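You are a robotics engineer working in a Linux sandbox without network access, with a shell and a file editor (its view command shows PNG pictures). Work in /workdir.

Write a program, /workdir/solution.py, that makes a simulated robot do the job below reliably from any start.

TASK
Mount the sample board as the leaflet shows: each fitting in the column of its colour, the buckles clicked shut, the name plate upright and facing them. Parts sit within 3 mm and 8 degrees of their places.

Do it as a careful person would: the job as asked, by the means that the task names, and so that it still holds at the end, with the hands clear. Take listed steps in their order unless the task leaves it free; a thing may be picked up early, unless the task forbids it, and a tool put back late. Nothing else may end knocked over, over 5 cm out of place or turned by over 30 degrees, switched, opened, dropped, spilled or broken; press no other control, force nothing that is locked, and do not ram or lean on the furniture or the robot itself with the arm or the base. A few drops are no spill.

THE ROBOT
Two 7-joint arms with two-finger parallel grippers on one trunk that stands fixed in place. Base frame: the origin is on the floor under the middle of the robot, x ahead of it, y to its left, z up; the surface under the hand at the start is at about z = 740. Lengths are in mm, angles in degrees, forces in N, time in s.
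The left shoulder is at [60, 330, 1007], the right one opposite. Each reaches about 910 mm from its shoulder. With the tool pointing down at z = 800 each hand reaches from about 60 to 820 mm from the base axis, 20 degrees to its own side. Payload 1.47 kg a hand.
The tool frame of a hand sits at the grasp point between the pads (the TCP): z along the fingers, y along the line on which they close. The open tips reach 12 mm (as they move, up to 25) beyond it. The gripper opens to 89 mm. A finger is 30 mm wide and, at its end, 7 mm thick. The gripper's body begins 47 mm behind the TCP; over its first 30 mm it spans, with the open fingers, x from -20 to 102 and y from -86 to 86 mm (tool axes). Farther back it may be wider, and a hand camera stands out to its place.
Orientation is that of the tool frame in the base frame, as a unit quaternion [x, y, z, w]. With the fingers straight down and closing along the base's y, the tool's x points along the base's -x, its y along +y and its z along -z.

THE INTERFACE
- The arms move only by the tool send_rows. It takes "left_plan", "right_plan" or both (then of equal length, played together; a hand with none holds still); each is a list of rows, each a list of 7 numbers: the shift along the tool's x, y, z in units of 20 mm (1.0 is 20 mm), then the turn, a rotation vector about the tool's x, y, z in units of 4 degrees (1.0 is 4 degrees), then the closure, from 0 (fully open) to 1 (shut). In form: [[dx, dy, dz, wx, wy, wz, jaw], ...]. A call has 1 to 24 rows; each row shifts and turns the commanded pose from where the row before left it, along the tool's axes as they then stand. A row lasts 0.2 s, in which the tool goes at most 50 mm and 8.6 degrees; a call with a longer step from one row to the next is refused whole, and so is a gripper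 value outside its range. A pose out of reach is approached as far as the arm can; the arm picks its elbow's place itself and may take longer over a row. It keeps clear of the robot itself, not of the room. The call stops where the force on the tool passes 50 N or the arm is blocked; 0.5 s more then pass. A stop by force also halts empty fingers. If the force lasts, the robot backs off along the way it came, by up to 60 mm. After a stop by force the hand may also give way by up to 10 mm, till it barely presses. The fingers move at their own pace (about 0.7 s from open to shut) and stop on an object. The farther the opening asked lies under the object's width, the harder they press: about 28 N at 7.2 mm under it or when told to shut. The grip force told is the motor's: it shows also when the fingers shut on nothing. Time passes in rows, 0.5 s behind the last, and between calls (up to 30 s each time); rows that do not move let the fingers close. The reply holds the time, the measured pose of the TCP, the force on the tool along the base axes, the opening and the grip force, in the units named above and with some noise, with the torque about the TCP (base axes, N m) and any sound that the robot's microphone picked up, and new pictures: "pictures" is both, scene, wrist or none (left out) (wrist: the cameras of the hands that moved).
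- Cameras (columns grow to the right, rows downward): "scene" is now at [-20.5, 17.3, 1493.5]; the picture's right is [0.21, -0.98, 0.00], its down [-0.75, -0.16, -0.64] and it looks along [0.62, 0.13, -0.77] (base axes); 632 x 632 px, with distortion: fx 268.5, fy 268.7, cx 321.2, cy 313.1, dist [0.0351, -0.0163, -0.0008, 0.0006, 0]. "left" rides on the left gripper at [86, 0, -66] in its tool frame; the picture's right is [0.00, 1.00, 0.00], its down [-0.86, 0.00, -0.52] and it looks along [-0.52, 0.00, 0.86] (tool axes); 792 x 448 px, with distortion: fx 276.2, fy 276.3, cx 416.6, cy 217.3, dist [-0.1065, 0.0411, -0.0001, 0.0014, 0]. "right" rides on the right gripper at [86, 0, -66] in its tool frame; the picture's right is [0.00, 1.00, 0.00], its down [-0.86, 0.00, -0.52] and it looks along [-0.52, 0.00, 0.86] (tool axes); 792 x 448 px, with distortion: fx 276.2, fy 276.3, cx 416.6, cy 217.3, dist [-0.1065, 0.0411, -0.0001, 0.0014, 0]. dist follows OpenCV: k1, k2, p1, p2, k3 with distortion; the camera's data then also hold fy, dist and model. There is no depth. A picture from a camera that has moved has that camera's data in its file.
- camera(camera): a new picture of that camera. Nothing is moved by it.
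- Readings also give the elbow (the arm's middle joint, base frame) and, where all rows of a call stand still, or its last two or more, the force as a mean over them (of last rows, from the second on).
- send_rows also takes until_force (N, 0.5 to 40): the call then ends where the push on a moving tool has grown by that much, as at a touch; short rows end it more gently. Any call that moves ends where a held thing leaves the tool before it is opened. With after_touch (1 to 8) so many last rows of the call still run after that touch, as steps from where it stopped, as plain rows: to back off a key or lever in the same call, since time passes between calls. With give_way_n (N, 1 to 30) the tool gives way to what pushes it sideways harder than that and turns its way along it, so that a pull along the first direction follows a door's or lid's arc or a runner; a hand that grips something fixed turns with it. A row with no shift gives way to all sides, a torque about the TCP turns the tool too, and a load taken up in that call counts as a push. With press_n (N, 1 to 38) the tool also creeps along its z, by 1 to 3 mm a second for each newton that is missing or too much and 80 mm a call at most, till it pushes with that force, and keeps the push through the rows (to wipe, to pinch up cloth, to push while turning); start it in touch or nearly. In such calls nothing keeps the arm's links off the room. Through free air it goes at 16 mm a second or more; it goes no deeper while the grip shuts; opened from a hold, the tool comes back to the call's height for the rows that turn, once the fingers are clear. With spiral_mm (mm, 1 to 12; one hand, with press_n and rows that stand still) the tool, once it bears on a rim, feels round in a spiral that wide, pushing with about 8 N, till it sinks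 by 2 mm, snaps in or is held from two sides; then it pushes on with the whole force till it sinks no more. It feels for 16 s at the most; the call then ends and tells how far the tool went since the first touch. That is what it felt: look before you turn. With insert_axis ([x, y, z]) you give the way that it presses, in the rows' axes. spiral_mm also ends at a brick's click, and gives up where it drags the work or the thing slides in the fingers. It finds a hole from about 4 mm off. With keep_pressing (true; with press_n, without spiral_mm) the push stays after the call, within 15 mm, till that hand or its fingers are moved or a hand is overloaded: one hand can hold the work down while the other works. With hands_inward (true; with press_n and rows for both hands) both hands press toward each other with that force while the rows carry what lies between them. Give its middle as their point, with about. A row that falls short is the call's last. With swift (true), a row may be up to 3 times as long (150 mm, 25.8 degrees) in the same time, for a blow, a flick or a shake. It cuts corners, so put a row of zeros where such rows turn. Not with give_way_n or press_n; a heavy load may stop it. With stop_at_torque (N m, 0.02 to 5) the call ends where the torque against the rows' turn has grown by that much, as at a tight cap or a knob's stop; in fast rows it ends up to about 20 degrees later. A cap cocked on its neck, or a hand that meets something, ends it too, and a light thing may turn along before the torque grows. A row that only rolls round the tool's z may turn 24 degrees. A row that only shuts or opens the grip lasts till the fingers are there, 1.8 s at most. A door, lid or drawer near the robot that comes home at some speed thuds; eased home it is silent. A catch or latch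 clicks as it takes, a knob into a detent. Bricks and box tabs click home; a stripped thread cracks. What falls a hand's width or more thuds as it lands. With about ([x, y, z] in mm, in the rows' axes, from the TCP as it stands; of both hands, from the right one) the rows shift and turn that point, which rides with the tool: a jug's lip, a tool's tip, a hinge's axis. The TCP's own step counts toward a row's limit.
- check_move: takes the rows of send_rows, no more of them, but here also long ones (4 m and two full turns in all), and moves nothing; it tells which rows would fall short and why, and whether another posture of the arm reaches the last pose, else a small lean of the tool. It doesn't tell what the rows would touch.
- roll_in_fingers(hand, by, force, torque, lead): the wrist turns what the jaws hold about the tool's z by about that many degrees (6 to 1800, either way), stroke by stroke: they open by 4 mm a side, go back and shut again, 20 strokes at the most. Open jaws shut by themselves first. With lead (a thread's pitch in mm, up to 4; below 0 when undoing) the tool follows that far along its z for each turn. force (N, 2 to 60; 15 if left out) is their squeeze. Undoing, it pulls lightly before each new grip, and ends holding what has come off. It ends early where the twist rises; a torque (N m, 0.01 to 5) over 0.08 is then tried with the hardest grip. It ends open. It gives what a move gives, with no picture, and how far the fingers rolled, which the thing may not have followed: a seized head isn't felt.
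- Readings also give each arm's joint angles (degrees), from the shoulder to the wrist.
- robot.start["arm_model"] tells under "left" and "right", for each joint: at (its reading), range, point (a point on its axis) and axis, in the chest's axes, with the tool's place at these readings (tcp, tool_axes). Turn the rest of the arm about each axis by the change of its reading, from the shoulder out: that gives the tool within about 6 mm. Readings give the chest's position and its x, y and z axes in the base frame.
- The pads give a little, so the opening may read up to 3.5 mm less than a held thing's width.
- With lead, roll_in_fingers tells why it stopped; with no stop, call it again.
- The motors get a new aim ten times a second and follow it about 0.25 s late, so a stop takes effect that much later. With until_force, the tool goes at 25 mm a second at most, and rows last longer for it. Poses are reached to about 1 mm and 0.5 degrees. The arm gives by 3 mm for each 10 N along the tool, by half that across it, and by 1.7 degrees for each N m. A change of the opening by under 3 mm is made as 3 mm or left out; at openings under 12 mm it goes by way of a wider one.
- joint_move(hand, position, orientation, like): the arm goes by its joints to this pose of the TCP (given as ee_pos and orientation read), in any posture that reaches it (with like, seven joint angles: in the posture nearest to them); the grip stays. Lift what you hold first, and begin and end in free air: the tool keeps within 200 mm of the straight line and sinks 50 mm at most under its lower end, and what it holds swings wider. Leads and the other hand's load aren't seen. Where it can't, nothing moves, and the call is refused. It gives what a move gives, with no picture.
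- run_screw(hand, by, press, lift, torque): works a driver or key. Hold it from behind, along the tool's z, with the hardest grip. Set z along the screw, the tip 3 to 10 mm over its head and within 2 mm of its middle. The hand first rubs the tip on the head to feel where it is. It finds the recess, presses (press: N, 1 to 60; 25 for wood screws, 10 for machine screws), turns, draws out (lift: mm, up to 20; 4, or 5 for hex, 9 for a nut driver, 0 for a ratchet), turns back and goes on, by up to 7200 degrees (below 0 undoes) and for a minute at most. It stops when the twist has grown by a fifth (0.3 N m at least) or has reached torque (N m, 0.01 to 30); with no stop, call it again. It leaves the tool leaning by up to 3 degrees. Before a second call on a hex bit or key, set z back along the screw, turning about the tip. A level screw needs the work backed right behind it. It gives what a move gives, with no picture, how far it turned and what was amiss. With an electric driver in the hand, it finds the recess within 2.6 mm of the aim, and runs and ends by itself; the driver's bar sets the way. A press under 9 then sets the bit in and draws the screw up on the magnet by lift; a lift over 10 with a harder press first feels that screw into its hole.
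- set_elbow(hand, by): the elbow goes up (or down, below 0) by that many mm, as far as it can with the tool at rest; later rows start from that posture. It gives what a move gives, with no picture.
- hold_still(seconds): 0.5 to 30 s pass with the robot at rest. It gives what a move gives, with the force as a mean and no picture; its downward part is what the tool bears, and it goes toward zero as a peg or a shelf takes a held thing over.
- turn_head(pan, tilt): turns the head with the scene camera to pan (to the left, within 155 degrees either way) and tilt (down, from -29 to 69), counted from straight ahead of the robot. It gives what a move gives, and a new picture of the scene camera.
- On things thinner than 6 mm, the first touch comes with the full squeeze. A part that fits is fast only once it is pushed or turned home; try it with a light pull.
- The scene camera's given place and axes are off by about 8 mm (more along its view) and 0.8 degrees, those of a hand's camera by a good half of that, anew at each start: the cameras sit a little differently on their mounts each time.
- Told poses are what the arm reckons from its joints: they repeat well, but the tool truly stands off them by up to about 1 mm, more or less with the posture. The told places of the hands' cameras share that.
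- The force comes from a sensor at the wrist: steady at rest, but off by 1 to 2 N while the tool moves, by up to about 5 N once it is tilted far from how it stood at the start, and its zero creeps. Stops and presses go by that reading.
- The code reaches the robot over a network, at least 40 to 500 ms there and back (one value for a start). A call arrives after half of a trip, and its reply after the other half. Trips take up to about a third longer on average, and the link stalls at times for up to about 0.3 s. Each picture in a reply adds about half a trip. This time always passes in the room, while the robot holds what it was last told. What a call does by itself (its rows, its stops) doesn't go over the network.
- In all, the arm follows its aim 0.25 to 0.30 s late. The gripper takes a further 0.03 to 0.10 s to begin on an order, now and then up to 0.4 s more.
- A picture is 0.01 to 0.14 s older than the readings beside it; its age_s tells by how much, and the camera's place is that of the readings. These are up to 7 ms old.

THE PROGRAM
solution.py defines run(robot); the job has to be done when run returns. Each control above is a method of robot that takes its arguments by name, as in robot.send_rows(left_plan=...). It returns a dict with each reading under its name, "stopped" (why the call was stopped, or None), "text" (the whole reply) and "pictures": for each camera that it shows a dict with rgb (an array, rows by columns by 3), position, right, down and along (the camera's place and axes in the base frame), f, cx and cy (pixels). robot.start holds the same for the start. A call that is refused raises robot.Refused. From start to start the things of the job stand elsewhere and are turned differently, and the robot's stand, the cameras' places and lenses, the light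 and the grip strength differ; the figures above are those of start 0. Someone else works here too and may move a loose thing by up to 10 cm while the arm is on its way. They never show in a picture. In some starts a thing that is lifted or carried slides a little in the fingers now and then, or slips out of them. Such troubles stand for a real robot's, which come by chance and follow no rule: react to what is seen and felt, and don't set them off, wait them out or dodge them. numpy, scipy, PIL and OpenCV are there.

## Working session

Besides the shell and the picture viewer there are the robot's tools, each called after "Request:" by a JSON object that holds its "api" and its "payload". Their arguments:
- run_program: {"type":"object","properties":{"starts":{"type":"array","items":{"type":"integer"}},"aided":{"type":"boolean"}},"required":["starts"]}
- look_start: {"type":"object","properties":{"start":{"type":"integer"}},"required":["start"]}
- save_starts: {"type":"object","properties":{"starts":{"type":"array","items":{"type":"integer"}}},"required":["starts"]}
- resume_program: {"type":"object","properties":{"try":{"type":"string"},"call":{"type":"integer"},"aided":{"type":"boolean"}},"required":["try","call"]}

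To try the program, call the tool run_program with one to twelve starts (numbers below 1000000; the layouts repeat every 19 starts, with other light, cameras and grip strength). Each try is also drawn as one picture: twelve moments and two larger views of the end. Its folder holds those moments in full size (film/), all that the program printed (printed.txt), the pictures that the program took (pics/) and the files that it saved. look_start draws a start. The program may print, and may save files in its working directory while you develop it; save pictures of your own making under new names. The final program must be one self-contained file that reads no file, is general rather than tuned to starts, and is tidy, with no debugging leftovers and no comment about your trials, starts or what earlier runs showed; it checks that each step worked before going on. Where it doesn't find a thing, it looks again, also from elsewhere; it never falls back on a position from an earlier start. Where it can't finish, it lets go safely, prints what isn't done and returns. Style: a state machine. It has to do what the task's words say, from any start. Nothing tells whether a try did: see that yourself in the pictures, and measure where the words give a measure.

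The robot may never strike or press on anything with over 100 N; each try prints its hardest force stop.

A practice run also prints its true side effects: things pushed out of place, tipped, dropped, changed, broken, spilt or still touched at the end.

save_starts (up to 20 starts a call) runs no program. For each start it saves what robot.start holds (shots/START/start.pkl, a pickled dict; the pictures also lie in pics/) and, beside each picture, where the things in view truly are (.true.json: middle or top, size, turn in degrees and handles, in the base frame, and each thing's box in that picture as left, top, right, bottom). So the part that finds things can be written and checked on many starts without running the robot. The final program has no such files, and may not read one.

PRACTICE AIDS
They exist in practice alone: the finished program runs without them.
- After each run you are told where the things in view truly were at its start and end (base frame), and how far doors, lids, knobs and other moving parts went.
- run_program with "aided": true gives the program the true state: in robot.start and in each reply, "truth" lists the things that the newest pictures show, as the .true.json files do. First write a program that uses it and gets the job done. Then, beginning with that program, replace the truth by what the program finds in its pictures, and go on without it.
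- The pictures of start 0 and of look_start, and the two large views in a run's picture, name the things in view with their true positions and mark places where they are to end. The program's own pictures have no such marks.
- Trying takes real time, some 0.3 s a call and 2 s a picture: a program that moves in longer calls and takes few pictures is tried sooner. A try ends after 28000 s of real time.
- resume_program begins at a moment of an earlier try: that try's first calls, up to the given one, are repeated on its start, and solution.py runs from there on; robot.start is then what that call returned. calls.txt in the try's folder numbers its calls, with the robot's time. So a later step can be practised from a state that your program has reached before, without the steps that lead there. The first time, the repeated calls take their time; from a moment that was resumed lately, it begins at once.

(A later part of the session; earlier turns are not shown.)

Request:
{"api": "run_program", "payload": {"starts": [731,719,725,720,723,729]}}

```text
start 731: the program ran to its end; ended at 2263 s after 1228 calls; force stops 0; side effects: none; picture: runs/050_start731/film.png
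truly, at the start (base frame, mm): orange buckle housing middle [501.0, 436.0, 746.0], turned -81.0 degrees; orange strap slider middle [541.0, 374.0, 744.0], turned 80.0 degrees; orange strap ring middle [344.0, 527.0, 744.0], turned -101.0 degrees; orange barrel lock middle [366.0, -376.0, 755.0], turned -84.0 degrees; orange cord end middle [371.0, -226.0, 749.0], turned -28.0 degrees; purple buckle housing middle [548.0, -230.0, 746.0], turned -129.0 degrees; purple strap slider middle [473.0, 376.0, 744.0], turned -3.0 degrees; purple strap ring middle [527.0, 249.0, 744.0], turned 116.0 degrees; purple barrel lock middle [603.0, -344.0, 755.0], turned -127.0 degrees; purple cord end middle [351.0, -177.0, 749.0], turned 177.0 degrees; white buckle housing middle [372.0, 371.0, 746.0], turned -124.0 degrees; white strap slider middle [425.0, -478.0, 744.0], turned -45.0 degrees; white strap ring middle [534.0, 306.0, 744.0], turned 176.0 degrees; white barrel lock middle [502.0, -360.0, 755.0], turned -89.0 degrees; white cord end middle [305.0, 290.0, 749.0], turned 114.0 degrees; name plate middle [443.0, -176.0, 756.0], turned 165.0 degrees
truly, at the end (base frame, mm): orange buckle housing middle [443.0, 116.0, 762.0], turned -90.0 degrees; orange strap slider middle [494.0, 115.0, 760.0], turned 90.0 degrees; orange strap ring middle [534.0, 115.0, 760.0], turned -90.0 degrees; orange barrel lock middle [579.0, 137.0, 771.0], turned 83.0 degrees; orange cord end middle [580.0, 94.0, 765.0], turned -16.0 degrees; purple buckle housing middle [443.0, 20.0, 762.0], turned -90.0 degrees; purple strap slider middle [495.0, 20.0, 760.0], turned 90.0 degrees; purple strap ring middle [536.0, 21.0, 760.0], turned -91.0 degrees; purple barrel lock middle [580.0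, 43.0, 771.0], turned -88.0 degrees; purple cord end middle [580.0, -2.0, 765.0], turned 98.0 degrees; white buckle housing middle [443.0, -75.0, 762.0], turned -90.0 degrees; white strap slider middle [494.0, -74.0, 760.0], turned 90.0 degrees; white strap ring middle [537.0, -75.0, 760.0], turned -90.0 degrees; white barrel lock middle [580.0, -53.0, 771.0], turned 92.0 degrees; white cord end middle [580.0, -97.0, 765.0], turned 147.0 degrees; name plate middle [608.0, 20.0, 773.0], turned -90.0 degrees
unmounted: [] snaps 3

start 719: the program ran to its end; ended at 2155 s after 1219 calls; force stops 0; side effects: none; picture: runs/050_start719/film.png
truly, at the start (base frame, mm): orange buckle housing middle [422.0, 330.0, 746.0], turned -72.0 degrees; orange strap slider middle [424.0, 391.0, 744.0], turned -63.0 degrees; orange strap ring middle [268.0, 219.0, 744.0], turned 115.0 degrees; orange barrel lock middle [543.0, -261.0, 755.0], turned 47.0 degrees; orange cord end middle [454.0, -288.0, 749.0], turned 64.0 degrees; purple buckle housing middle [491.0, -195.0, 746.0], turned -79.0 degrees; purple strap slider middle [472.0, 240.0, 744.0], turned -144.0 degrees; purple strap ring middle [581.0, 235.0, 744.0], turned -53.0 degrees; purple barrel lock middle [272.0, -114.0, 755.0], turned 146.0 degrees; purple cord end middle [578.0, -170.0, 749.0], turned -103.0 degrees; white buckle housing middle [338.0, 370.0, 746.0], turned -111.0 degrees; white strap slider middle [375.0, -362.0, 744.0], turned -33.0 degrees; white strap ring middle [532.0, 335.0, 744.0], turned -64.0 degrees; white barrel lock middle [506.0, -420.0, 755.0], turned 13.0 degrees; white cord end middle [427.0, 498.0, 749.0], turned 54.0 degrees; name plate middle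 [332.0, -472.0, 756.0], turned -1.0 degrees
truly, at the end (base frame, mm): orange buckle housing middle [393.0, 114.0, 762.0], turned 90.0 degrees; orange strap slider middle [444.0, 115.0, 760.0], turned 90.0 degrees; orange strap ring middle [484.0, 115.0, 760.0], turned -90.0 degrees; orange barrel lock middle [530.0, 137.0, 771.0], turned 91.0 degrees; orange cord end middle [530.0, 94.0, 765.0], turned 74.0 degrees; purple buckle housing middle [392.0, 20.0, 762.0], turned -90.0 degrees; purple strap slider middle [445.0, 20.0, 760.0], turned 90.0 degrees; purple strap ring middle [485.0, 19.0, 760.0], turned -90.0 degrees; purple barrel lock middle [530.0, 43.0, 771.0], turned 90.0 degrees; purple cord end middle [530.0, -2.0, 765.0], turned -146.0 degrees; white buckle housing middle [393.0, -74.0, 762.0], turned -90.0 degrees; white strap slider middle [444.0, -75.0, 760.0], turned -90.0 degrees; white strap ring middle [487.0, -74.0, 760.0], turned -91.0 degrees; white barrel lock middle [530.0, -52.0, 771.0], turned -91.0 degrees; white cord end middle [530.0, -96.0, 765.0], turned -124.0 degrees; name plate middle [558.0, 21.0, 773.0], turned -90.0 degrees
unmounted: [] snaps 3

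start 725: the program ran to its end; ended at 1098 s after 526 calls; force stops 0; side effects: none; picture: runs/050_start725/film.png
truly, at the start (base frame, mm): orange buckle housing middle [594.0, 296.0, 746.0], turned -117.0 degrees; orange strap slider middle [514.0, 393.0, 744.0], turned 155.0 degrees; orange strap ring middle [553.0, 235.0, 744.0], turned -101.0 degrees; orange barrel lock middle [384.0, -487.0, 755.0], turned -22.0 degrees; orange cord end middle [788.0, -341.0, 749.0], turned -52.0 degrees; purple buckle housing middle [576.0, -188.0, 746.0], turned -84.0 degrees; purple strap slider middle [431.0, 510.0, 744.0], turned 88.0 degrees; purple strap ring middle [712.0, 409.0, 744.0], turned 103.0 degrees; purple barrel lock middle [637.0, -448.0, 755.0], turned -127.0 degrees; purple cord end middle [375.0, -87.0, 749.0], turned -165.0 degrees; white buckle housing middle [412.0, 363.0, 746.0], turned -106.0 degrees; white strap slider middle [399.0, -362.0, 744.0], turned 83.0 degrees; white strap ring middle [360.0, 104.0, 744.0], turned 87.0 degrees; white barrel lock middle [492.0, -373.0, 755.0], turned 45.0 degrees; white cord end middle [717.0, 342.0, 749.0], turned -79.0 degrees; name plate middle [625.0, -277.0, 756.0], turned 42.0 degrees
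truly, at the end (base frame, mm): orange buckle housing middle [594.0, 296.0, 746.0], turned -117.0 degrees; orange strap slider middle [514.0, 393.0, 744.0], turned 155.0 degrees; orange strap ring middle [553.0, 235.0, 744.0], turned -101.0 degrees; orange barrel lock middle [630.0, 138.0, 771.0], turned -88.0 degrees; orange cord end middle [788.0, -341.0, 749.0], turned -52.0 degrees; purple buckle housing middle [576.0, -188.0, 746.0], turned -84.0 degrees; purple strap slider middle [431.0, 510.0, 744.0], turned 88.0 degrees; purple strap ring middle [712.0, 409.0, 744.0], turned 103.0 degrees; purple barrel lock middle [630.0, 43.0, 771.0], turned 90.0 degrees; purple cord end middle [716.0, -108.0, 747.0], turned -70.0 degrees; white buckle housing middle [412.0, 363.0, 746.0], turned -106.0 degrees; white strap slider middle [399.0, -362.0, 744.0], turned 83.0 degrees; white strap ring middle [360.0, 113.0, 744.0], turned 93.0 degrees; white barrel lock middle [630.0, -52.0, 771.0], turned 89.0 degrees; white cord end middle [631.0, -96.0, 765.0], turned -127.0 degrees; name plate middle [658.0, 21.0, 773.0], turned -89.0 degrees
unmounted: ['purple cord end', 'orange cord end', 'white strap ring', 'purple strap ring', 'orange strap ring', 'white strap slider', 'purple strap slider', 'orange strap slider', 'white buckle housing', 'purple buckle housing', 'orange buckle housing', 'white buckle prong', 'purple buckle prong', 'orange buckle prong'] snaps 0

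start 720: the program ran to its end; ended at 2454 s after 1231 calls; force stops 0; side effects: none; picture: runs/050_start720/film.png
truly, at the start (base frame, mm): orange buckle housing middle [574.0, 341.0, 746.0], turned -91.0 degrees; orange strap slider middle [573.0, 395.0, 744.0], turned 94.0 degrees; orange strap ring middle [578.0, 276.0, 744.0], turned -18.0 degrees; orange barrel lock middle [424.0, -365.0, 755.0], turned 31.0 degrees; orange cord end middle [543.0, -415.0, 749.0], turned -18.0 degrees; purple buckle housing middle [622.0, -182.0, 746.0], turned -82.0 degrees; purple strap slider middle [374.0, 431.0, 744.0], turned 18.0 degrees; purple barrel lock middle [467.0, -291.0, 755.0], turned 33.0 degrees; purple cord end middle [401.0, -112.0, 749.0], turned 52.0 degrees; white buckle housing middle [443.0, 386.0, 746.0], turned -83.0 degrees; white strap slider middle [522.0, -298.0, 744.0], turned 79.0 degrees; white strap ring middle [556.0, 535.0, 744.0], turned 177.0 degrees; white barrel lock middle [572.0, -221.0, 755.0], turned 11.0 degrees; white cord end middle [450.0, 484.0, 749.0], turned 101.0 degrees; name plate middle [358.0, -211.0, 756.0], turned 99.0 degrees; orange buckle prong middle [645.0, -349.0, 746.0], turned -110.0 degrees
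truly, at the end (base frame, mm): orange buckle housing middle [492.0, 165.0, 762.0], turned -90.0 degrees; orange strap slider middle [544.0, 164.0, 760.0], turned -90.0 degrees; orange strap ring middle [585.0, 164.0, 760.0], turned -90.0 degrees; orange barrel lock middle [630.0, 187.0, 771.0], turned -90.0 degrees; orange cord end middle [630.0, 142.0, 765.0], turned -27.0 degrees; purple buckle housing middle [493.0, 70.0, 762.0], turned 90.0 degrees; purple strap slider middle [545.0, 70.0, 760.0], turned -90.0 degrees; purple strap ring middle [586.0, 70.0, 760.0], turned -90.0 degrees; purple barrel lock middle [630.0, 92.0, 771.0], turned -90.0 degrees; purple cord end middle [630.0, 48.0, 765.0], turned 32.0 degrees; white buckle housing middle [493.0, -25.0, 762.0], turned -90.0 degrees; white strap slider middle [545.0, -25.0, 760.0], turned 90.0 degrees; white strap ring middle [586.0, -24.0, 760.0], turned 90.0 degrees; white barrel lock middle [629.0, -3.0, 771.0], turned 93.0 degrees; white cord end middle [630.0, -47.0, 765.0], turned 59.0 degrees; name plate middle [658.0, 70.0, 773.0], turned -90.0 degrees
unmounted: [] snaps 3

start 723: the program ran to its end; ended at 2035 s after 1060 calls; force stops 0; side effects: none; picture: runs/050_start723/film.png
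truly, at the start (base frame, mm): orange buckle housing middle [470.0, 297.0, 746.0], turned -79.0 degrees; orange strap slider middle [528.0, 115.0, 744.0], turned 17.0 degrees; orange strap ring middle [387.0, 211.0, 744.0], turned -139.0 degrees; orange barrel lock middle [678.0, -280.0, 755.0], turned -39.0 degrees; orange cord end middle [549.0, -542.0, 749.0], turned 11.0 degrees; purple buckle housing middle [576.0, -305.0, 746.0], turned -100.0 degrees; purple strap slider middle [371.0, 9.0, 744.0], turned 109.0 degrees; purple strap ring middle [702.0, 194.0, 744.0], turned 74.0 degrees; purple barrel lock middle [369.0, -344.0, 755.0], turned 106.0 degrees; purple cord end middle [548.0, -374.0, 749.0], turned 137.0 degrees; white buckle housing middle [512.0, 179.0, 746.0], turned -100.0 degrees; white strap slider middle [646.0, -360.0, 744.0], turned -74.0 degrees; white strap ring middle [643.0, 325.0, 744.0], turned -131.0 degrees; white barrel lock middle [655.0, -431.0, 755.0], turned 96.0 degrees; white cord end middle [639.0, 177.0, 749.0], turned -74.0 degrees; name plate middle [690.0, -488.0, 756.0], turned -84.0 degrees
truly, at the end (base frame, mm): orange buckle housing middle [490.0, 16.0, 762.0], turned -90.0 degrees; orange strap slider middle [542.0, 16.0, 760.0], turned 90.0 degrees; orange strap ring middle [582.0, 15.0, 760.0], turned -89.0 degrees; orange barrel lock middle [628.0, 38.0, 771.0], turned -89.0 degrees; orange cord end middle [628.0, -6.0, 765.0], turned -49.0 degrees; purple buckle housing middle [492.0, -79.0, 762.0], turned -90.0 degrees; purple strap slider middle [543.0, -79.0, 760.0], turned 91.0 degrees; purple strap ring middle [584.0, -79.0, 760.0], turned -90.0 degrees; purple barrel lock middle [629.0, -57.0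, 771.0], turned 92.0 degrees; purple cord end middle [629.0, -101.0, 765.0], turned 176.0 degrees; white buckle housing middle [492.0, -176.0, 762.0], turned -89.0 degrees; white strap slider middle [543.0, -174.0, 760.0], turned -89.0 degrees; white strap ring middle [586.0, -174.0, 760.0], turned -90.0 degrees; white barrel lock middle [630.0, -152.0, 771.0], turned -87.0 degrees; white cord end middle [630.0, -196.0, 765.0], turned 61.0 degrees; name plate middle [657.0, -78.0, 773.0], turned -89.0 degrees
unmounted: [] snaps 3

start 729: the program ran to its end; ended at 2427 s after 1260 calls; force stops 0; side effects: none; picture: runs/050_start729/film.png
truly, at the start (base frame, mm): orange buckle housing middle [549.0, 459.0, 746.0], turned -76.0 degrees; orange strap slider middle [592.0, 383.0, 744.0], turned -84.0 degrees; orange strap ring middle [641.0, 388.0, 744.0], turned -15.0 degrees; orange barrel lock middle [349.0, -9.0, 755.0], turned 34.0 degrees; orange cord end middle [668.0, -152.0, 749.0], turned 139.0 degrees; purple buckle housing middle [605.0, -123.0, 746.0], turned -65.0 degrees; purple strap slider middle [692.0, 317.0, 744.0], turned -81.0 degrees; purple strap ring middle [617.0, 321.0, 744.0], turned 30.0 degrees; purple barrel lock middle [363.0, -364.0, 755.0], turned 32.0 degrees; purple cord end middle [460.0, -79.0, 749.0], turned -156.0 degrees; white buckle housing middle [414.0, 434.0, 746.0], turned -79.0 degrees; white strap slider middle [391.0, -284.0, 744.0], turned -85.0 degrees; white strap ring middle [620.0, 528.0, 744.0], turned 172.0 degrees; white barrel lock middle [604.0, -331.0, 755.0], turned -149.0 degrees; white cord end middle [452.0, 516.0, 749.0], turned -98.0 degrees; name plate middle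 [558.0, -191.0, 756.0], turned 19.0 degrees
truly, at the end (base frame, mm): orange buckle housing middle [493.0, 215.0, 762.0], turned -90.0 degrees; orange strap slider middle [544.0, 215.0, 760.0], turned -90.0 degrees; orange strap ring middle [584.0, 215.0, 760.0], turned -90.0 degrees; orange barrel lock middle [630.0, 237.0, 771.0], turned 90.0 degrees; orange cord end middle [630.0, 193.0, 765.0], turned 31.0 degrees; purple buckle housing middle [493.0, 120.0, 762.0], turned -90.0 degrees; purple strap slider middle [544.0, 120.0, 760.0], turned 90.0 degrees; purple strap ring middle [585.0, 120.0, 760.0], turned 90.0 degrees; purple barrel lock middle [630.0, 142.0, 771.0], turned -90.0 degrees; purple cord end middle [631.0, 98.0, 765.0], turned -118.0 degrees; white buckle housing middle [494.0, 25.0, 762.0], turned -90.0 degrees; white strap slider middle [544.0, 26.0, 760.0], turned -90.0 degrees; white strap ring middle [586.0, 25.0, 760.0], turned -90.0 degrees; white barrel lock middle [630.0, 48.0, 771.0], turned -90.0 degrees; white cord end middle [630.0, 3.0, 765.0], turned -113.0 degrees; name plate middle [658.0, 120.0, 773.0], turned -90.0 degrees
unmounted: [] snaps 3
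```

```bash
cd /workdir && ls && wc -l src/* && tail -60 runs/050_start725/log.txt
```

```text
build.py
dev
final_solution.py
pics
runs
shots
solution.py
src
src_before_tidy
src_v1
src_v2
src_v3
start0
v
   331 src/a_shapes.py
   252 src/b_vision.py
   299 src/c_find.py
   239 src/d_hand.py
   556 src/e_world.py
   369 src/f_plan.py
   532 src/g_job.py
    76 src/z_debug.py
  2654 total
[396-399] t=782 cpu=0.3 approach white cord end left J=[-2, 44, 1, 73, -1, 63, -150]
    plan mounts cost 0.063 gripyaw 30 pitch 0 open 27.7 facing 0.0 [717.04 341.28 740.     0.     0.     0.  ]
    grasped 14.8 15.7 [-0.08  0.14  0.    0.    0.   -0.  ] [-0.14  0.02  0.58  0.08  0.14  0.13] [ 0.4 -0.9  0. ]
[399-402] t=787 cpu=0.0 grasp white cord end left J=[-2, 50, 2, 76, -2, 54, -150]
INJECTED white cord end [404.6   71.5  820.78] 7.187938656137996 board
[402-407] t=795 cpu=0.0 carry white cord end left J=[33, 6, 4, 136, -1, 37, -144]
The white cord end slipped out of the fingers.
[407-407] t=795 cpu=0.0 dropped white cord end left J=[33, 6, 4, 136, -1, 37, -144]
    pinned white cord end [384.03  72.38 748.  ] 0.961 212.038 [383.9   71.83 739.43   0.16   0.2    5.34]
[407-415] t=809 cpu=3.3 search white cord end left J=[32, -2, 2, 139, 0, 43, 134]
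    track white cord end [-0.53 -0.49  0.    0.    0.    0.  ] 0.984 0.89
[415-419] t=826 cpu=0.7 approach white cord end right J=[50, 18, 1, 116, 0, 46, -134]
    plan mounts cost 6.87 gripyaw 0 pitch 0 open 20.7 facing 0.0 [383.41  71.32 740.     0.     0.     5.34]
    grasped 15.1 15.7 [-0.05  0.53  0.    0.    0.    0.  ] [ 0.19  0.44  0.3   0.22  0.13 -0.07] [ 0.6 -0.5  0.1]
[419-422] t=832 cpu=0.0 grasp white cord end right J=[49, 26, 2, 118, -1, 36, -133]
    board [-0.48  0.02 -0.    0.04  0.02  0.23] 0.904
[422-427] t=840 cpu=0.1 carry white cord end right J=[22, 39, 1, 90, 0, 51, -142]
    seated (0, 0) [ 0.05  0.18 -0.09 -0.18 -0.07 -0.2 ] [ 0.4 -0.3  0.6] 15.1
[427-431] t=847 cpu=0.0 seat white cord end right J=[21, 38, 1, 90, -1, 52, -142]
    board [-0.48 -0.17  0.05 -0.1   0.1   0.22] 0.957
    track white cord end [0.21 0.4  0.   0.   0.   0.  ] 0.964 0.954
    confirm white cord end [True] [0.45 0.  ] 0.0
[431-433] t=849 cpu=0.2 verify white cord end right J=[21, 37, 1, 89, -1, 54, -142]
    track purple cord end [-0.63 -0.62  0.    0.    0.    0.  ] 0.975 0.995
[433-437] t=855 cpu=0.5 approach purple cord end right J=[33, -2, 5, 142, 1, 40, -143]
    plan mounts cost 3.24 gripyaw 0 pitch 0 open 27.7 facing 0.0 [374.21 -87.65 740.     0.     0.     0.  ]
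    grasped 15.7 15.7 [0.  0.3 0.  0.  0.  0. ] [ 0.18  0.3   0.5   0.   -0.11 -0.23] [ 0.8 -0.2  0.4]
[437-440] t=862 cpu=0.0 grasp purple cord end right J=[33, 10, 5, 144, -2, 26, -141]
INJECTED purple cord end [ 698.49 -121.85  793.09] 9.12440971855322 leaflet
[440-445] t=869 cpu=0.0 carry purple cord end right J=[18, 52, 0, 69, -1, 59, -127]
The purple cord end slipped out of the fingers.
[445-445] t=869 cpu=0.0 dropped purple cord end right J=[18, 52, 0, 69, -1, 59, -127]
    pinned purple cord end [ 698.54 -118.4   748.  ] 0.972 258.929 [ 710.95 -118.81  749.16 -135.07   -0.74  112.24]
[445-455] t=887 cpu=2.8 search purple cord end right J=[17, 44, -1, 72, 1, 64, 115]
[455-458] t=903 cpu=3.4 approach purple cord end right J=[17, 32, 1, 104, -51, 16, -112]
    plan RELAY [ 655.   -186.72  753.13] cost 20.129 gripyaw 0 pitch -35 open 27.766 facing 0.0 [ 710.95 -118.81  749.16 -135.07   -0.74  112.24]
[458-463] t=910 cpu=0.0 grasp purple cord end right J=[20, 38, -3, 103, -57, 12, -106]
    pinned purple cord end [ 707.99 -109.64  748.  ] 0.961 82.774 [ 724.3  -110.31  749.33 -137.37   16.16  110.88]
[463-475] t=931 cpu=2.5 search purple cord end right J=[16, 42, 0, 74, 0, 64, 136]
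[475-475] t=931 cpu=2.1 approach purple cord end left J=[-13, -43, -3, 156, -2, 68, -158]
[475-475] t=931 cpu=3.5 drag purple cord end left J=[-13, -43, -3, 156, -2, 68, -158]
    pinned purple cord end [ 708.32 -107.05  748.  ] 0.95 77.237 [ 724.32 -110.52  749.32  138.61  -23.23 -112.36]
[475-485] t=963 cpu=2.8 search purple cord end left J=[-13, -43, -3, 156, -2, 68, -158]
[485-485] t=963 cpu=2.2 approach purple cord end left J=[-13, -43, -3, 156, -2, 68, -158]
[485-485] t=963 cpu=3.8 drag purple cord end left J=[-13, -43, -3, 156, -2, 68, -158]
    pinned purple cord end [ 708.4  -107.32  748.  ] 0.953 74.668 [ 724.   -110.57  749.67 -131.79    2.71  106.59]
[485-495] t=996 cpu=2.4 search purple cord end left J=[-13, -43, -3, 156, -2, 68, -158]
[495-495] t=996 cpu=2.1 approach purple cord end left J=[-13, -43, -3, 156, -2, 68, -158]
[495-495] t=996 cpu=3.4 drag purple cord end left J=[-13, -43, -3, 156, -2, 68, -158]
    pinned purple cord end [ 708.26 -109.47  748.  ] 0.955 74.528 [ 724.32 -110.43  749.66  137.27  -25.66 -111.73]
[495-505] t=1027 cpu=2.4 search purple cord end left J=[-13, -43, -3, 156, -2, 68, -158]
[505-505] t=1027 cpu=2.1 approach purple cord end left J=[-13, -43, -3, 156, -2, 68, -158]
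[505-505] t=1027 cpu=3.4 drag purple cord end left J=[-13, -43, -3, 156, -2, 68, -158]
    pinned purple cord end [ 708.01 -107.09  748.  ] 0.956 79.388 [ 724.15 -110.46  749.64  126.97  -41.18 -105.45]
[505-515] t=1058 cpu=2.5 search purple cord end left J=[-13, -43, -3, 156, -2, 68, -158]
[515-515] t=1058 cpu=2.0 approach purple cord end left J=[-13, -43, -3, 156, -2, 68, -158]
[515-515] t=1058 cpu=3.4 drag purple cord end left J=[-13, -43, -3, 156, -2, 68, -158]
    pinned purple cord end [ 708.41 -106.89  748.  ] 0.953 82.597 [ 724.3  -110.42  750.02  137.91  -29.96 -106.68]
[515-525] t=1089 cpu=2.3 search purple cord end left J=[-12, -43, -3, 156, -2, 68, -158]
[525-526] t=1098 cpu=0.0 finish purple cord end left J=[-12, -43, -3, 156, -2, 68, -158]
```

```bash
cd /workdir && cat src/f_plan.py
```

```text
# ---------------------------------------------------------------- planning

UP = np.array([0.0, 0.0, 1.0])
SLIDE_IN, DRAG_LENGTH = 31.0, 26.0
PITCHES = (0, 15, -15, 25, -25, 35, -35, 55, -55)
ASIDES = (7, -7, 11, -11, 14, -14, 17, -17, 20, -20)
STOUT_X = {'buckle prong': -13.0, 'strap ring': -3.0}  # where a part is widest


class Move:
    """One pick and one putting down of a part."""

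    def __init__(self, hand, grip, opening, goal, mounts, cost):
        self.hand, self.grip, self.opening = hand, grip, opening
        self.goal, self.mounts, self.cost = goal, mounts, cost


def closing_lines(part, pose):
    """The level directions along which the fingers can close on a part in this pose."""
    axes, size = pose[:3, :3].T, part.shape.high - part.shape.low
    if part.kind not in ROUND:
        lines = [axis for axis, length in zip(axes, size) if abs(axis[2]) < 0.6 and length < 70]
    elif abs(axes[2, 2]) > 0.95:
        lines = [frame(yaw=yaw)[:3, 0] for yaw in range(0, 180, 30)]
    else:
        lines = [np.cross(axes[2], UP)] + [axes[2]] * bool(abs(axes[2, 2]) < 0.3)
    return [(line * (1, 1, 0) / norm(line[:2]), abs(line[2])) for line in lines]


def turns_from_upright(part, pose):
    """How many quarter turns about a closing line it takes to stand a part up."""
    if part.kind == 'name plate':
        return 1 - pose[2, 2] + abs(pose[2, 0])
    return 1 - (pose[2, 2] if part.kind in ROUND else abs(pose[2, 2]))


def covers(grip, outline):
    """Whether both pads reach well onto the faces that an outline turns to them."""
    local = apply(inv(grip.pose), outline)
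    faces = [local[way * local[:, 1] > (way * local[:, 1]).max() - 1] for way in (1, -1)]
    cores = [0.65 * face + 0.35 * face.mean(0) for face in faces]
    return all(np.any((np.abs(core[:, 0]) < 13) & (core[:, 2] < grip.tips[0, 2] - 2)) for core in cores)


def righting_grips(part, pose, level, asides=()):
    """The grips on a part in any posture, each with the stance in which it can be set down.
    asides: how far off its middle a part that keeps its posture may be gripped."""
    size, axis = part.shape.high - part.shape.low, pose[:3, 2]
    outline = apply(pose, part.shape.points)
    stout = apply(pose, part.shape.middle + (STOUT_X.get(part.kind, 0), 0, 0))
    for line, slope in closing_lines(part, pose):
        width = np.ptp(outline @ line)
        upright = np.degrees(np.arctan2(np.cross(axis, UP) @ line, axis[2]))
        for angle in {0, 90, -90, round(np.clip(upright, -90, 90))}:
            turn = from_twist(np.r_[0, 0, 0, line * angle])
            higher = 0.12 * (np.abs(turn[2, :3] @ pose[:3, :3]) @ size) * turn[2, :3] * (abs(angle) > 45)
            centre = stout + higher
            centre += line * (np.sort(outline @ line)[[0, -1]].mean() - centre @ line)
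            ways = [(0, depth) for depth in (7, 3.5, 1)] + [(aside, 7) for aside in asides if not angle]
            for side, pitch, (aside, depth) in itertools.product((90, -90), PITCHES, ways):
                tips = max(centre[2] - slope * width / 2 - depth, level + 1.2)
                grip = Grip(np.degrees(np.arctan2(line[1], line[0])) + side, pitch,
                            centre + aside * np.cross(line, UP), width, tips, 0.0, True, 5.0)
                if aside and not covers(grip, outline):
                    continue
                turned, tool = turn @ pose, turn @ grip.pose
                bottom = apply(turned, part.shape.points)[:, 2].min()
                floor = min(bottom, apply(tool, grip.tips)[:, 2].min() - 0.5)
                if min(apply(grip.pose, BODY_CORNERS)[:, 2].min() - level,
                       apply(tool, BODY_CORNERS)[:, 2].min() - floor) > 8:
                    leans = abs(pitch) + norm(split_turn(tool)[1])
                    grip.cost = (25 * turns_from_upright(part, turned) + 0.4 * (bottom - floor) + 10 * slope
                                 + leans / 20 + (7 - depth + abs(aside)) / 2)
                    grip.pose = inv(pose) @ grip.pose
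                    x, y, _ = apply(turned, part.shape.middle)
                    yield grip, frame(yaw=-split_turn(tool)[0]) @ shifted(turned, (-x, -y, -floor))


def onward_grips(part, stance):
    """The best of the grips that turn a part from a stance nearer to upright."""
    left = turns_from_upright(part, stance)
    grips = [grip for grip, after in righting_grips(part, stance, 0)
             if turns_from_upright(part, after) < left - 0.4]
    return list({grip.key: grip for grip in sorted(grips, key=lambda grip: -grip.cost)}.values())[::-1][:6]


class Planner:
    def __init__(self, world, hands):
        self.world, self.hands = world, hands

    def room(self, tool, opening, points):
        """The clearance at a tool pose and what its tightness costs."""
        heights = (0,) if tool[2, 2] < -0.999 else (0, 4, 8, 13, 20)
        to_tall = clearance(tool, opening, self.world.tall)
        gap = min(to_tall - 3, *(clearance(raised(tool, height), opening, points) for height in heights))
        cost = 0.8 * max(0, 7 - gap) + 0.3 * max(0, 20 - to_tall)
        return gap, cost + 3 * max(0, 8 - clearance(tool, opening, self.world.clutter))

    def pick(self, hand, part, pose, grip, points):
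        """The opening to come down with and the cost, or None if this grip can't be had."""
        tool = pose @ grip.pose
        if not (hand.reaches(tool) and hand.reaches(raised(tool, 25))):
            return None
        options = []
        for play in (6.0, 4.0, 2.5):
            opening = grip.width + 2 * play + 2 * (part.kind == 'buckle prong')
            gap, cost = self.room(tool, opening, points)
            if gap >= 1.0:
                options.append((cost + 0.5 * (6 - play), opening))
            if gap >= 7:
                break
        return min(options, default=None)

    def put(self, hand, part, goal, grip, points, mounts):
        """The cost of putting a part down at goal, or None if it can't be done."""
        tool = goal @ grip.pose
        tools = [tool]
        if mounts and part.kind == 'buckle prong':
            tools.append(goal @ frame(-SLIDE_IN) @ grip.pose)
        if not all(hand.reaches(t) and hand.reaches(raised(t, 25)) for t in tools):
            return None
        gap, cost = self.room(tool, grip.width + 7, points)
        away = 1 + tool[:3, 0] @ self.world.board[:3, 0]
        return cost + away * mounts if gap >= 1.0 else None

    def mounting(self, part, pose, points, shunned, limit=np.inf):
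        """The cheapest move from pose straight to the part's place."""
        best = None
        goals = [self.world.target(part) @ frame(yaw=turn) for turn in part.turns]
        puts = {}
        for grip in sorted(part.grips, key=lambda g: g.cost):
            for hand in self.hands:
                base = grip.cost + shunned.get((hand, grip.key), 0)
                if base >= limit or (grip.pitch and part.kind == 'buckle prong'):
                    continue
                tool = pose @ grip.pose
                if not hand.reaches(tool):
                    continue
                ways = []
                for goal in goals:
                    key = (hand, grip.width, tuple(np.round((goal @ grip.pose)[:3].ravel(), 2) + 0.0))
                    if key not in puts:
                        puts[key] = self.put(hand, part, goal, grip, points, True)
                    if puts[key] is not None:
                        swing = abs(hand.winding(goal @ grip.pose) - hand.winding(tool))
                        ways.append((base + puts[key] + swing / 200, goal))
                cost, goal = min(ways, key=lambda way: way[0], default=(np.inf, None))
                cost += 0.5 * hand.parked + abs(hand.winding(tool) - hand.winding(hand.aim)) / 400
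                picked = self.pick(hand, part, pose, grip, points) if cost < limit else None
                if picked and cost + picked[0] < limit:
                    limit = cost + picked[0]
                    best = Move(hand, grip, picked[1], goal, True, limit)
        return best

    def free_spots(self, footprint, points):
        """Poses at which a thing can be left for a while, with room for the fingers round it."""
        world = self.world
        local = apply(inv(world.board), CELLS)
        field = (np.abs(local[..., 0] + 50) < 60) & (np.abs(local[..., 1]) < FIELD_HALF[1] - 4)
        mat = world.mat & ~grown(~world.table_top(), 3) & ~world.on_board(CELLS, 12)
        taken = np.zeros(field.shape, bool)
        standing = np.vstack([points[points[:, 2] > world.level(points) + 3], world.tall, world.clutter])
        cells = np.rint((standing[:, :2] - CELLS[0, 0, :2]) / CELL).astype(int)
        cells = cells[np.all((cells >= 0) & (cells < taken.shape), 1)]
        taken[cells[:, 0], cells[:, 1]] = True
        free = (field & ~grown(taken, 1)) | (mat & ~grown(taken, 3))
        spots = []
        for yaw in (0, 90, 180, 270):
            turn = frame(yaw=heading(world.board) + yaw)
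            reach = np.ceil(np.abs(apply(turn, footprint)[:, :2]).max(0) / CELL).astype(int)
            fits = cv2.erode(free.astype(np.uint8), np.ones(2 * reach + 1, np.uint8)) > 0
            for cell in CELLS[::3, ::3][fits[::3, ::3]]:
                spots.append(shifted(turn, (cell[0], cell[1], world.level(cell))))
        return spots

    def landing(self, hand, part, grip, stance, origin, margin):
        """The free pose nearest to the tool's pose origin in which a hand can leave a part, and from
        which it can be turned further. stance: how the part is to lie there."""
        points = self.world.obstacles(part)
        footprint = apply(stance, part.shape.points)
        fall = footprint[:, 2].min()
        onward = onward_grips(part, raised(stance, -fall))

        def way(goal):
            tool = goal @ grip.pose
            return norm(tool[:2, 3] - origin[:2, 3]) + abs(hand.winding(tool) - hand.winding(origin)) / 3

        def leads_on(goal):
            picks = (self.pick(other, part, raised(goal, -fall), next_grip, points)
                     for next_grip in onward for other in self.hands)
            return not onward or any(pick and pick[0] < 1 for pick in picks)

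        spots = self.free_spots(footprint + margin * np.sign(footprint), points)
        goals = sorted((spot @ stance for spot in spots), key=way)
        for goal in goals[:100:2] + goals[100:2000:19]:
            cost = self.put(hand, part, goal, grip, points, False)
            if cost is not None and cost < 1 and leads_on(goal):
                return goal
        return None

    def righting(self, part, shunned):
        """The cheapest move that takes a part to a free spot and turns it nearer to upright."""
        points, ways = self.world.obstacles(part), []
        grips = righting_grips(part, part.pose, self.world.level(part.middle), ASIDES)
        for grip, stance in sorted(grips, key=lambda way: way[0].cost):
            for hand in self.hands:
                base = grip.cost + shunned.get((hand, grip.key), 0) + 2 * hand.parked
                picked = len(ways) < 24 and self.pick(hand, part, part.pose, grip, points)
                if picked:
                    ways.append((base + picked[0], hand, grip, picked[1], stance))
        for cost, hand, grip, opening, stance in sorted(ways, key=lambda way: way[0]):
            goal = self.landing(hand, part, grip, stance, part.pose @ grip.pose, 12)
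            if goal is not None:
                return Move(hand, grip, opening, goal, False, cost)
        return None

    def relay(self, part, points, shunned, limit):
        """The cheapest move to a spot from which the part can be mounted."""
        picks = []
        for grip in sorted(part.grips, key=lambda g: g.cost):
            for hand in self.hands:
                base = grip.cost + shunned.get((hand, grip.key), 0) + 8
                if base < min([limit] + [entry[0] + 4 for entry in picks]):
                    picked = self.pick(hand, part, part.pose, grip, points)
                    if picked:
                        picks.append((base + picked[0], hand, grip, picked[1]))
        picks.sort(key=lambda entry: entry[0])
        if not picks or picks[0][0] >= limit:
            return None
        target = self.world.target(part)
        upright = frame(*target[:2, 3], TABLE_Z + 45) @ DOWN
        mounter = max(self.hands, key=lambda hand: hand.spare_reach(upright))

        def detour(spot):
            over = frame(*spot[:2, 3], TABLE_Z + 45) @ DOWN
            short = sum(max(0, 40 - hand.spare_reach(over)) for hand in (picks[0][1], mounter))
            return (norm(spot[:2, 3] - part.pose[:2, 3]) + norm(spot[:2, 3] - target[:2, 3]) + 10 * short
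                    + abs(wrap(heading(spot) - heading(target))) / 3)

        best = None
        for spot in sorted(self.free_spots(part.shape.points, points), key=detour)[:120:3]:
            for cost, hand, grip, opening in picks[:12]:
                put = self.put(hand, part, spot, grip, points, False) if cost < limit else None
                if put is not None and cost + put < limit:
                    onward = self.mounting(part, spot, points, {}, limit - cost - put)
                    if onward:
                        limit = cost + put + onward.cost
                        best = Move(hand, grip, opening, spot, False, limit)
                    break
            if best and best.cost < picks[0][0] + 4:
                break
        return best

    def plan(self, part, shunned):
        if self.world.askew(part) or sum(shunned.values()) > 20:
            return self.righting(part, shunned)
        points = self.world.obstacles(part)
        direct = self.mounting(part, part.pose, points, shunned)
        return (self.relay(part, points, shunned, direct.cost if direct else np.inf) or direct
                or self.righting(part, shunned))

    def ways_out(self, part, points):
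        """The level shifts that would take a part into the open, or else nearer; the best first.
        Loose parts count for less than the board and the leaflet, since they can be shoved along."""
        world, level = self.world, self.world.level(part.middle)
        points, foot = points[points[:, 2] > level + 1], world.tall[world.tall[:, 2] < part.top + 5]
        firm = np.vstack([points[world.on_board(points, 1)], foot])
        walls = [(1.0, cKDTree(firm[:, :2])), (0.2, cKDTree(points[:, :2]))]
        cloud = surface_points(part.outline[:, :2], (level,))

        def tightness(shift):
            passed = np.vstack([cloud + share * shift for share in (0.25, 0.5, 1)])[:, :2]
            far = min(norm(part.middle + shift - hand.shoulder) for hand in self.hands)
            return far / 2e5 + sum(weight * np.mean(1 / (np.minimum(wall.query(passed)[0], 40) + 2) ** 2)
                                   for weight, wall in walls)

        shifts = [DRAG_LENGTH * frame(yaw=yaw)[:3, 0] for yaw in range(0, 360, 20)]
        shifts = [shift for shift in shifts
                  if world.level(part.middle + shift) == level and world.on_table(part.middle + 2 * shift)]
        return sorted((shift for shift in shifts if tightness(shift) < tightness(0 * shift)), key=tightness)

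    def dragging(self, part):
        """A hand, a pose with its shut finger tips on a part's top, and the shift to drag it by; or None."""
        points = self.world.obstacles(part)
        top = part.outline[part.outline[:, 2] > part.top - 2]
        middle = (top.min(0) + top.max(0)) / 2
        for shift in self.ways_out(part, points)[:4]:
            way = np.degrees(np.arctan2(shift[1], shift[0]))
            lead = ((top - middle) @ shift).max() * shift / DRAG_LENGTH ** 2
            for pitch, share, yaw in itertools.product(PITCHES, (0.3, 0.75), range(0, 360, 30)):
                tool = Grip(way + yaw, pitch, middle + share * lead, 0, part.top, 0, True).pose
                for hand in sorted(self.hands, key=lambda hand: -hand.spare_reach(tool)):
                    if all(hand.reaches(pose) and hand.reaches(raised(pose, 25))
                           and self.room(pose, 0, points)[0] >= 1 for pose in (tool, shifted(tool, shift))):
                        return hand, tool, shift
        return None

    def route(self, hand, goal):
        """Poses to swing through from the hand's pose to goal, round whatever is tall."""
        start, tall = hand.aim, self.world.tall_things
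        opening = JAW_SPAN * (1 - hand.jaw) if hand.load is None else hand.opening
        wanted = min(20, *(clearance(pose, opening, tall, hand.load) - 1 for pose in (start, goal)))
        options = []
        for back in (0, 60, 130, 220):
            limit = max(start[0, 3] - back, goal[0, 3] - back, 330)
            way = [hand.downward((limit, *pose[1:3, 3]), np.clip(hand.winding(pose), 10, 340))
                   for pose in (start, goal) if pose[0, 3] > limit]
            way = [hand.within_reach(pose) for pose in way] + [goal]
            way = [pose for a, b in zip([start] + way, way) for pose in hand.legs(a, b)]
            gap = min(clearance(pose, opening, tall, hand.load)
                      for a, b in zip([start] + way, way) for pose in hand.arc(a, b))
            options.append((gap, way))
            if gap >= wanted:
                break
        return max(options, key=lambda option: option[0])[1]

    def viewpoint(self, hand, point, height, windings):
        """A tool pose at about this height with the point well in the camera's view."""
        tall = self.world.tall_things
        inward = apply(self.world.board, (-200, 0, 0))[:2] - point[:2]
        for back in range(0, 300, 30):
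            for winding in windings:
                spot = np.array([*(point[:2] + back * inward / (norm(inward) + 1)), height])
                outward = (spot - hand.shoulder) * (1, 1, 0)
                spot += outward / norm(outward) * max(0, 240 - norm(outward))
                spot = hand.within_reach(frame(*spot) @ DOWN)[:3, 3]
                pose = hand.downward(spot, winding)
                if hand.reaches(pose) and clearance(pose, JAW_SPAN, tall) >= 29:
                    return pose
        return None

    def outlooks(self, points):
        """Every hand, tool pose and camera's place from which some points show at close range."""
        tall, (x, y, _), z = self.world.tall_things, points.mean(0), self.world.carry_height() + 15
        for hand, yaw in itertools.product(self.hands, range(0, 360, 20)):
            for back in (30, 65):
                pose = hand.within_reach(frame(x, y, z, yaw) @ frame(-back) @ DOWN)
                if hand.reaches(pose) and clearance(pose, JAW_SPAN, tall) >= 15 \
                        and hand.would_see(pose, points):
                    yield hand, pose, apply(pose, CAMERA_AT)
                    break

    def side_views(self, part, sides):
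        """For a part's front (-1) or back (1), the hand and the pose from which it is seen best."""
        best = {}
        for hand, pose, eye in self.outlooks(part.outline):
            sight = apply(inv(part.pose), eye)
            side = np.sign(sight[0])
            worth = abs(sight[0]) / norm(sight[:2]) / norm(sight) * (1 - 0.1 * hand.parked)
            if side in sides and worth > best.get(side, (0,))[0]:
                best[side] = (worth, hand, pose)
        return [option[1:] for option in sorted(best.values(), key=lambda option: -option[0])]

    def views_around(self, point):
        """Up to three (hand, tool pose) that show a point from different sides."""
        options, chosen = list(self.outlooks(around(point))), []

        def worth(option):
            hand, _, eye = option
            apart = min([norm(eye - other) for _, _, other in chosen], default=0)
            return apart - 1.5 * norm(eye - point) - 80 * hand.parked

        while options and len(chosen) < 3:
            chosen.append(max(options, key=worth))
            options = [option for option in options if norm(option[2] - chosen[-1][2]) > 40]
        ways = [option[:2] for option in chosen]
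        return sorted(ways, key=lambda way: (way[0].side, way[0].winding(way[1])))
```

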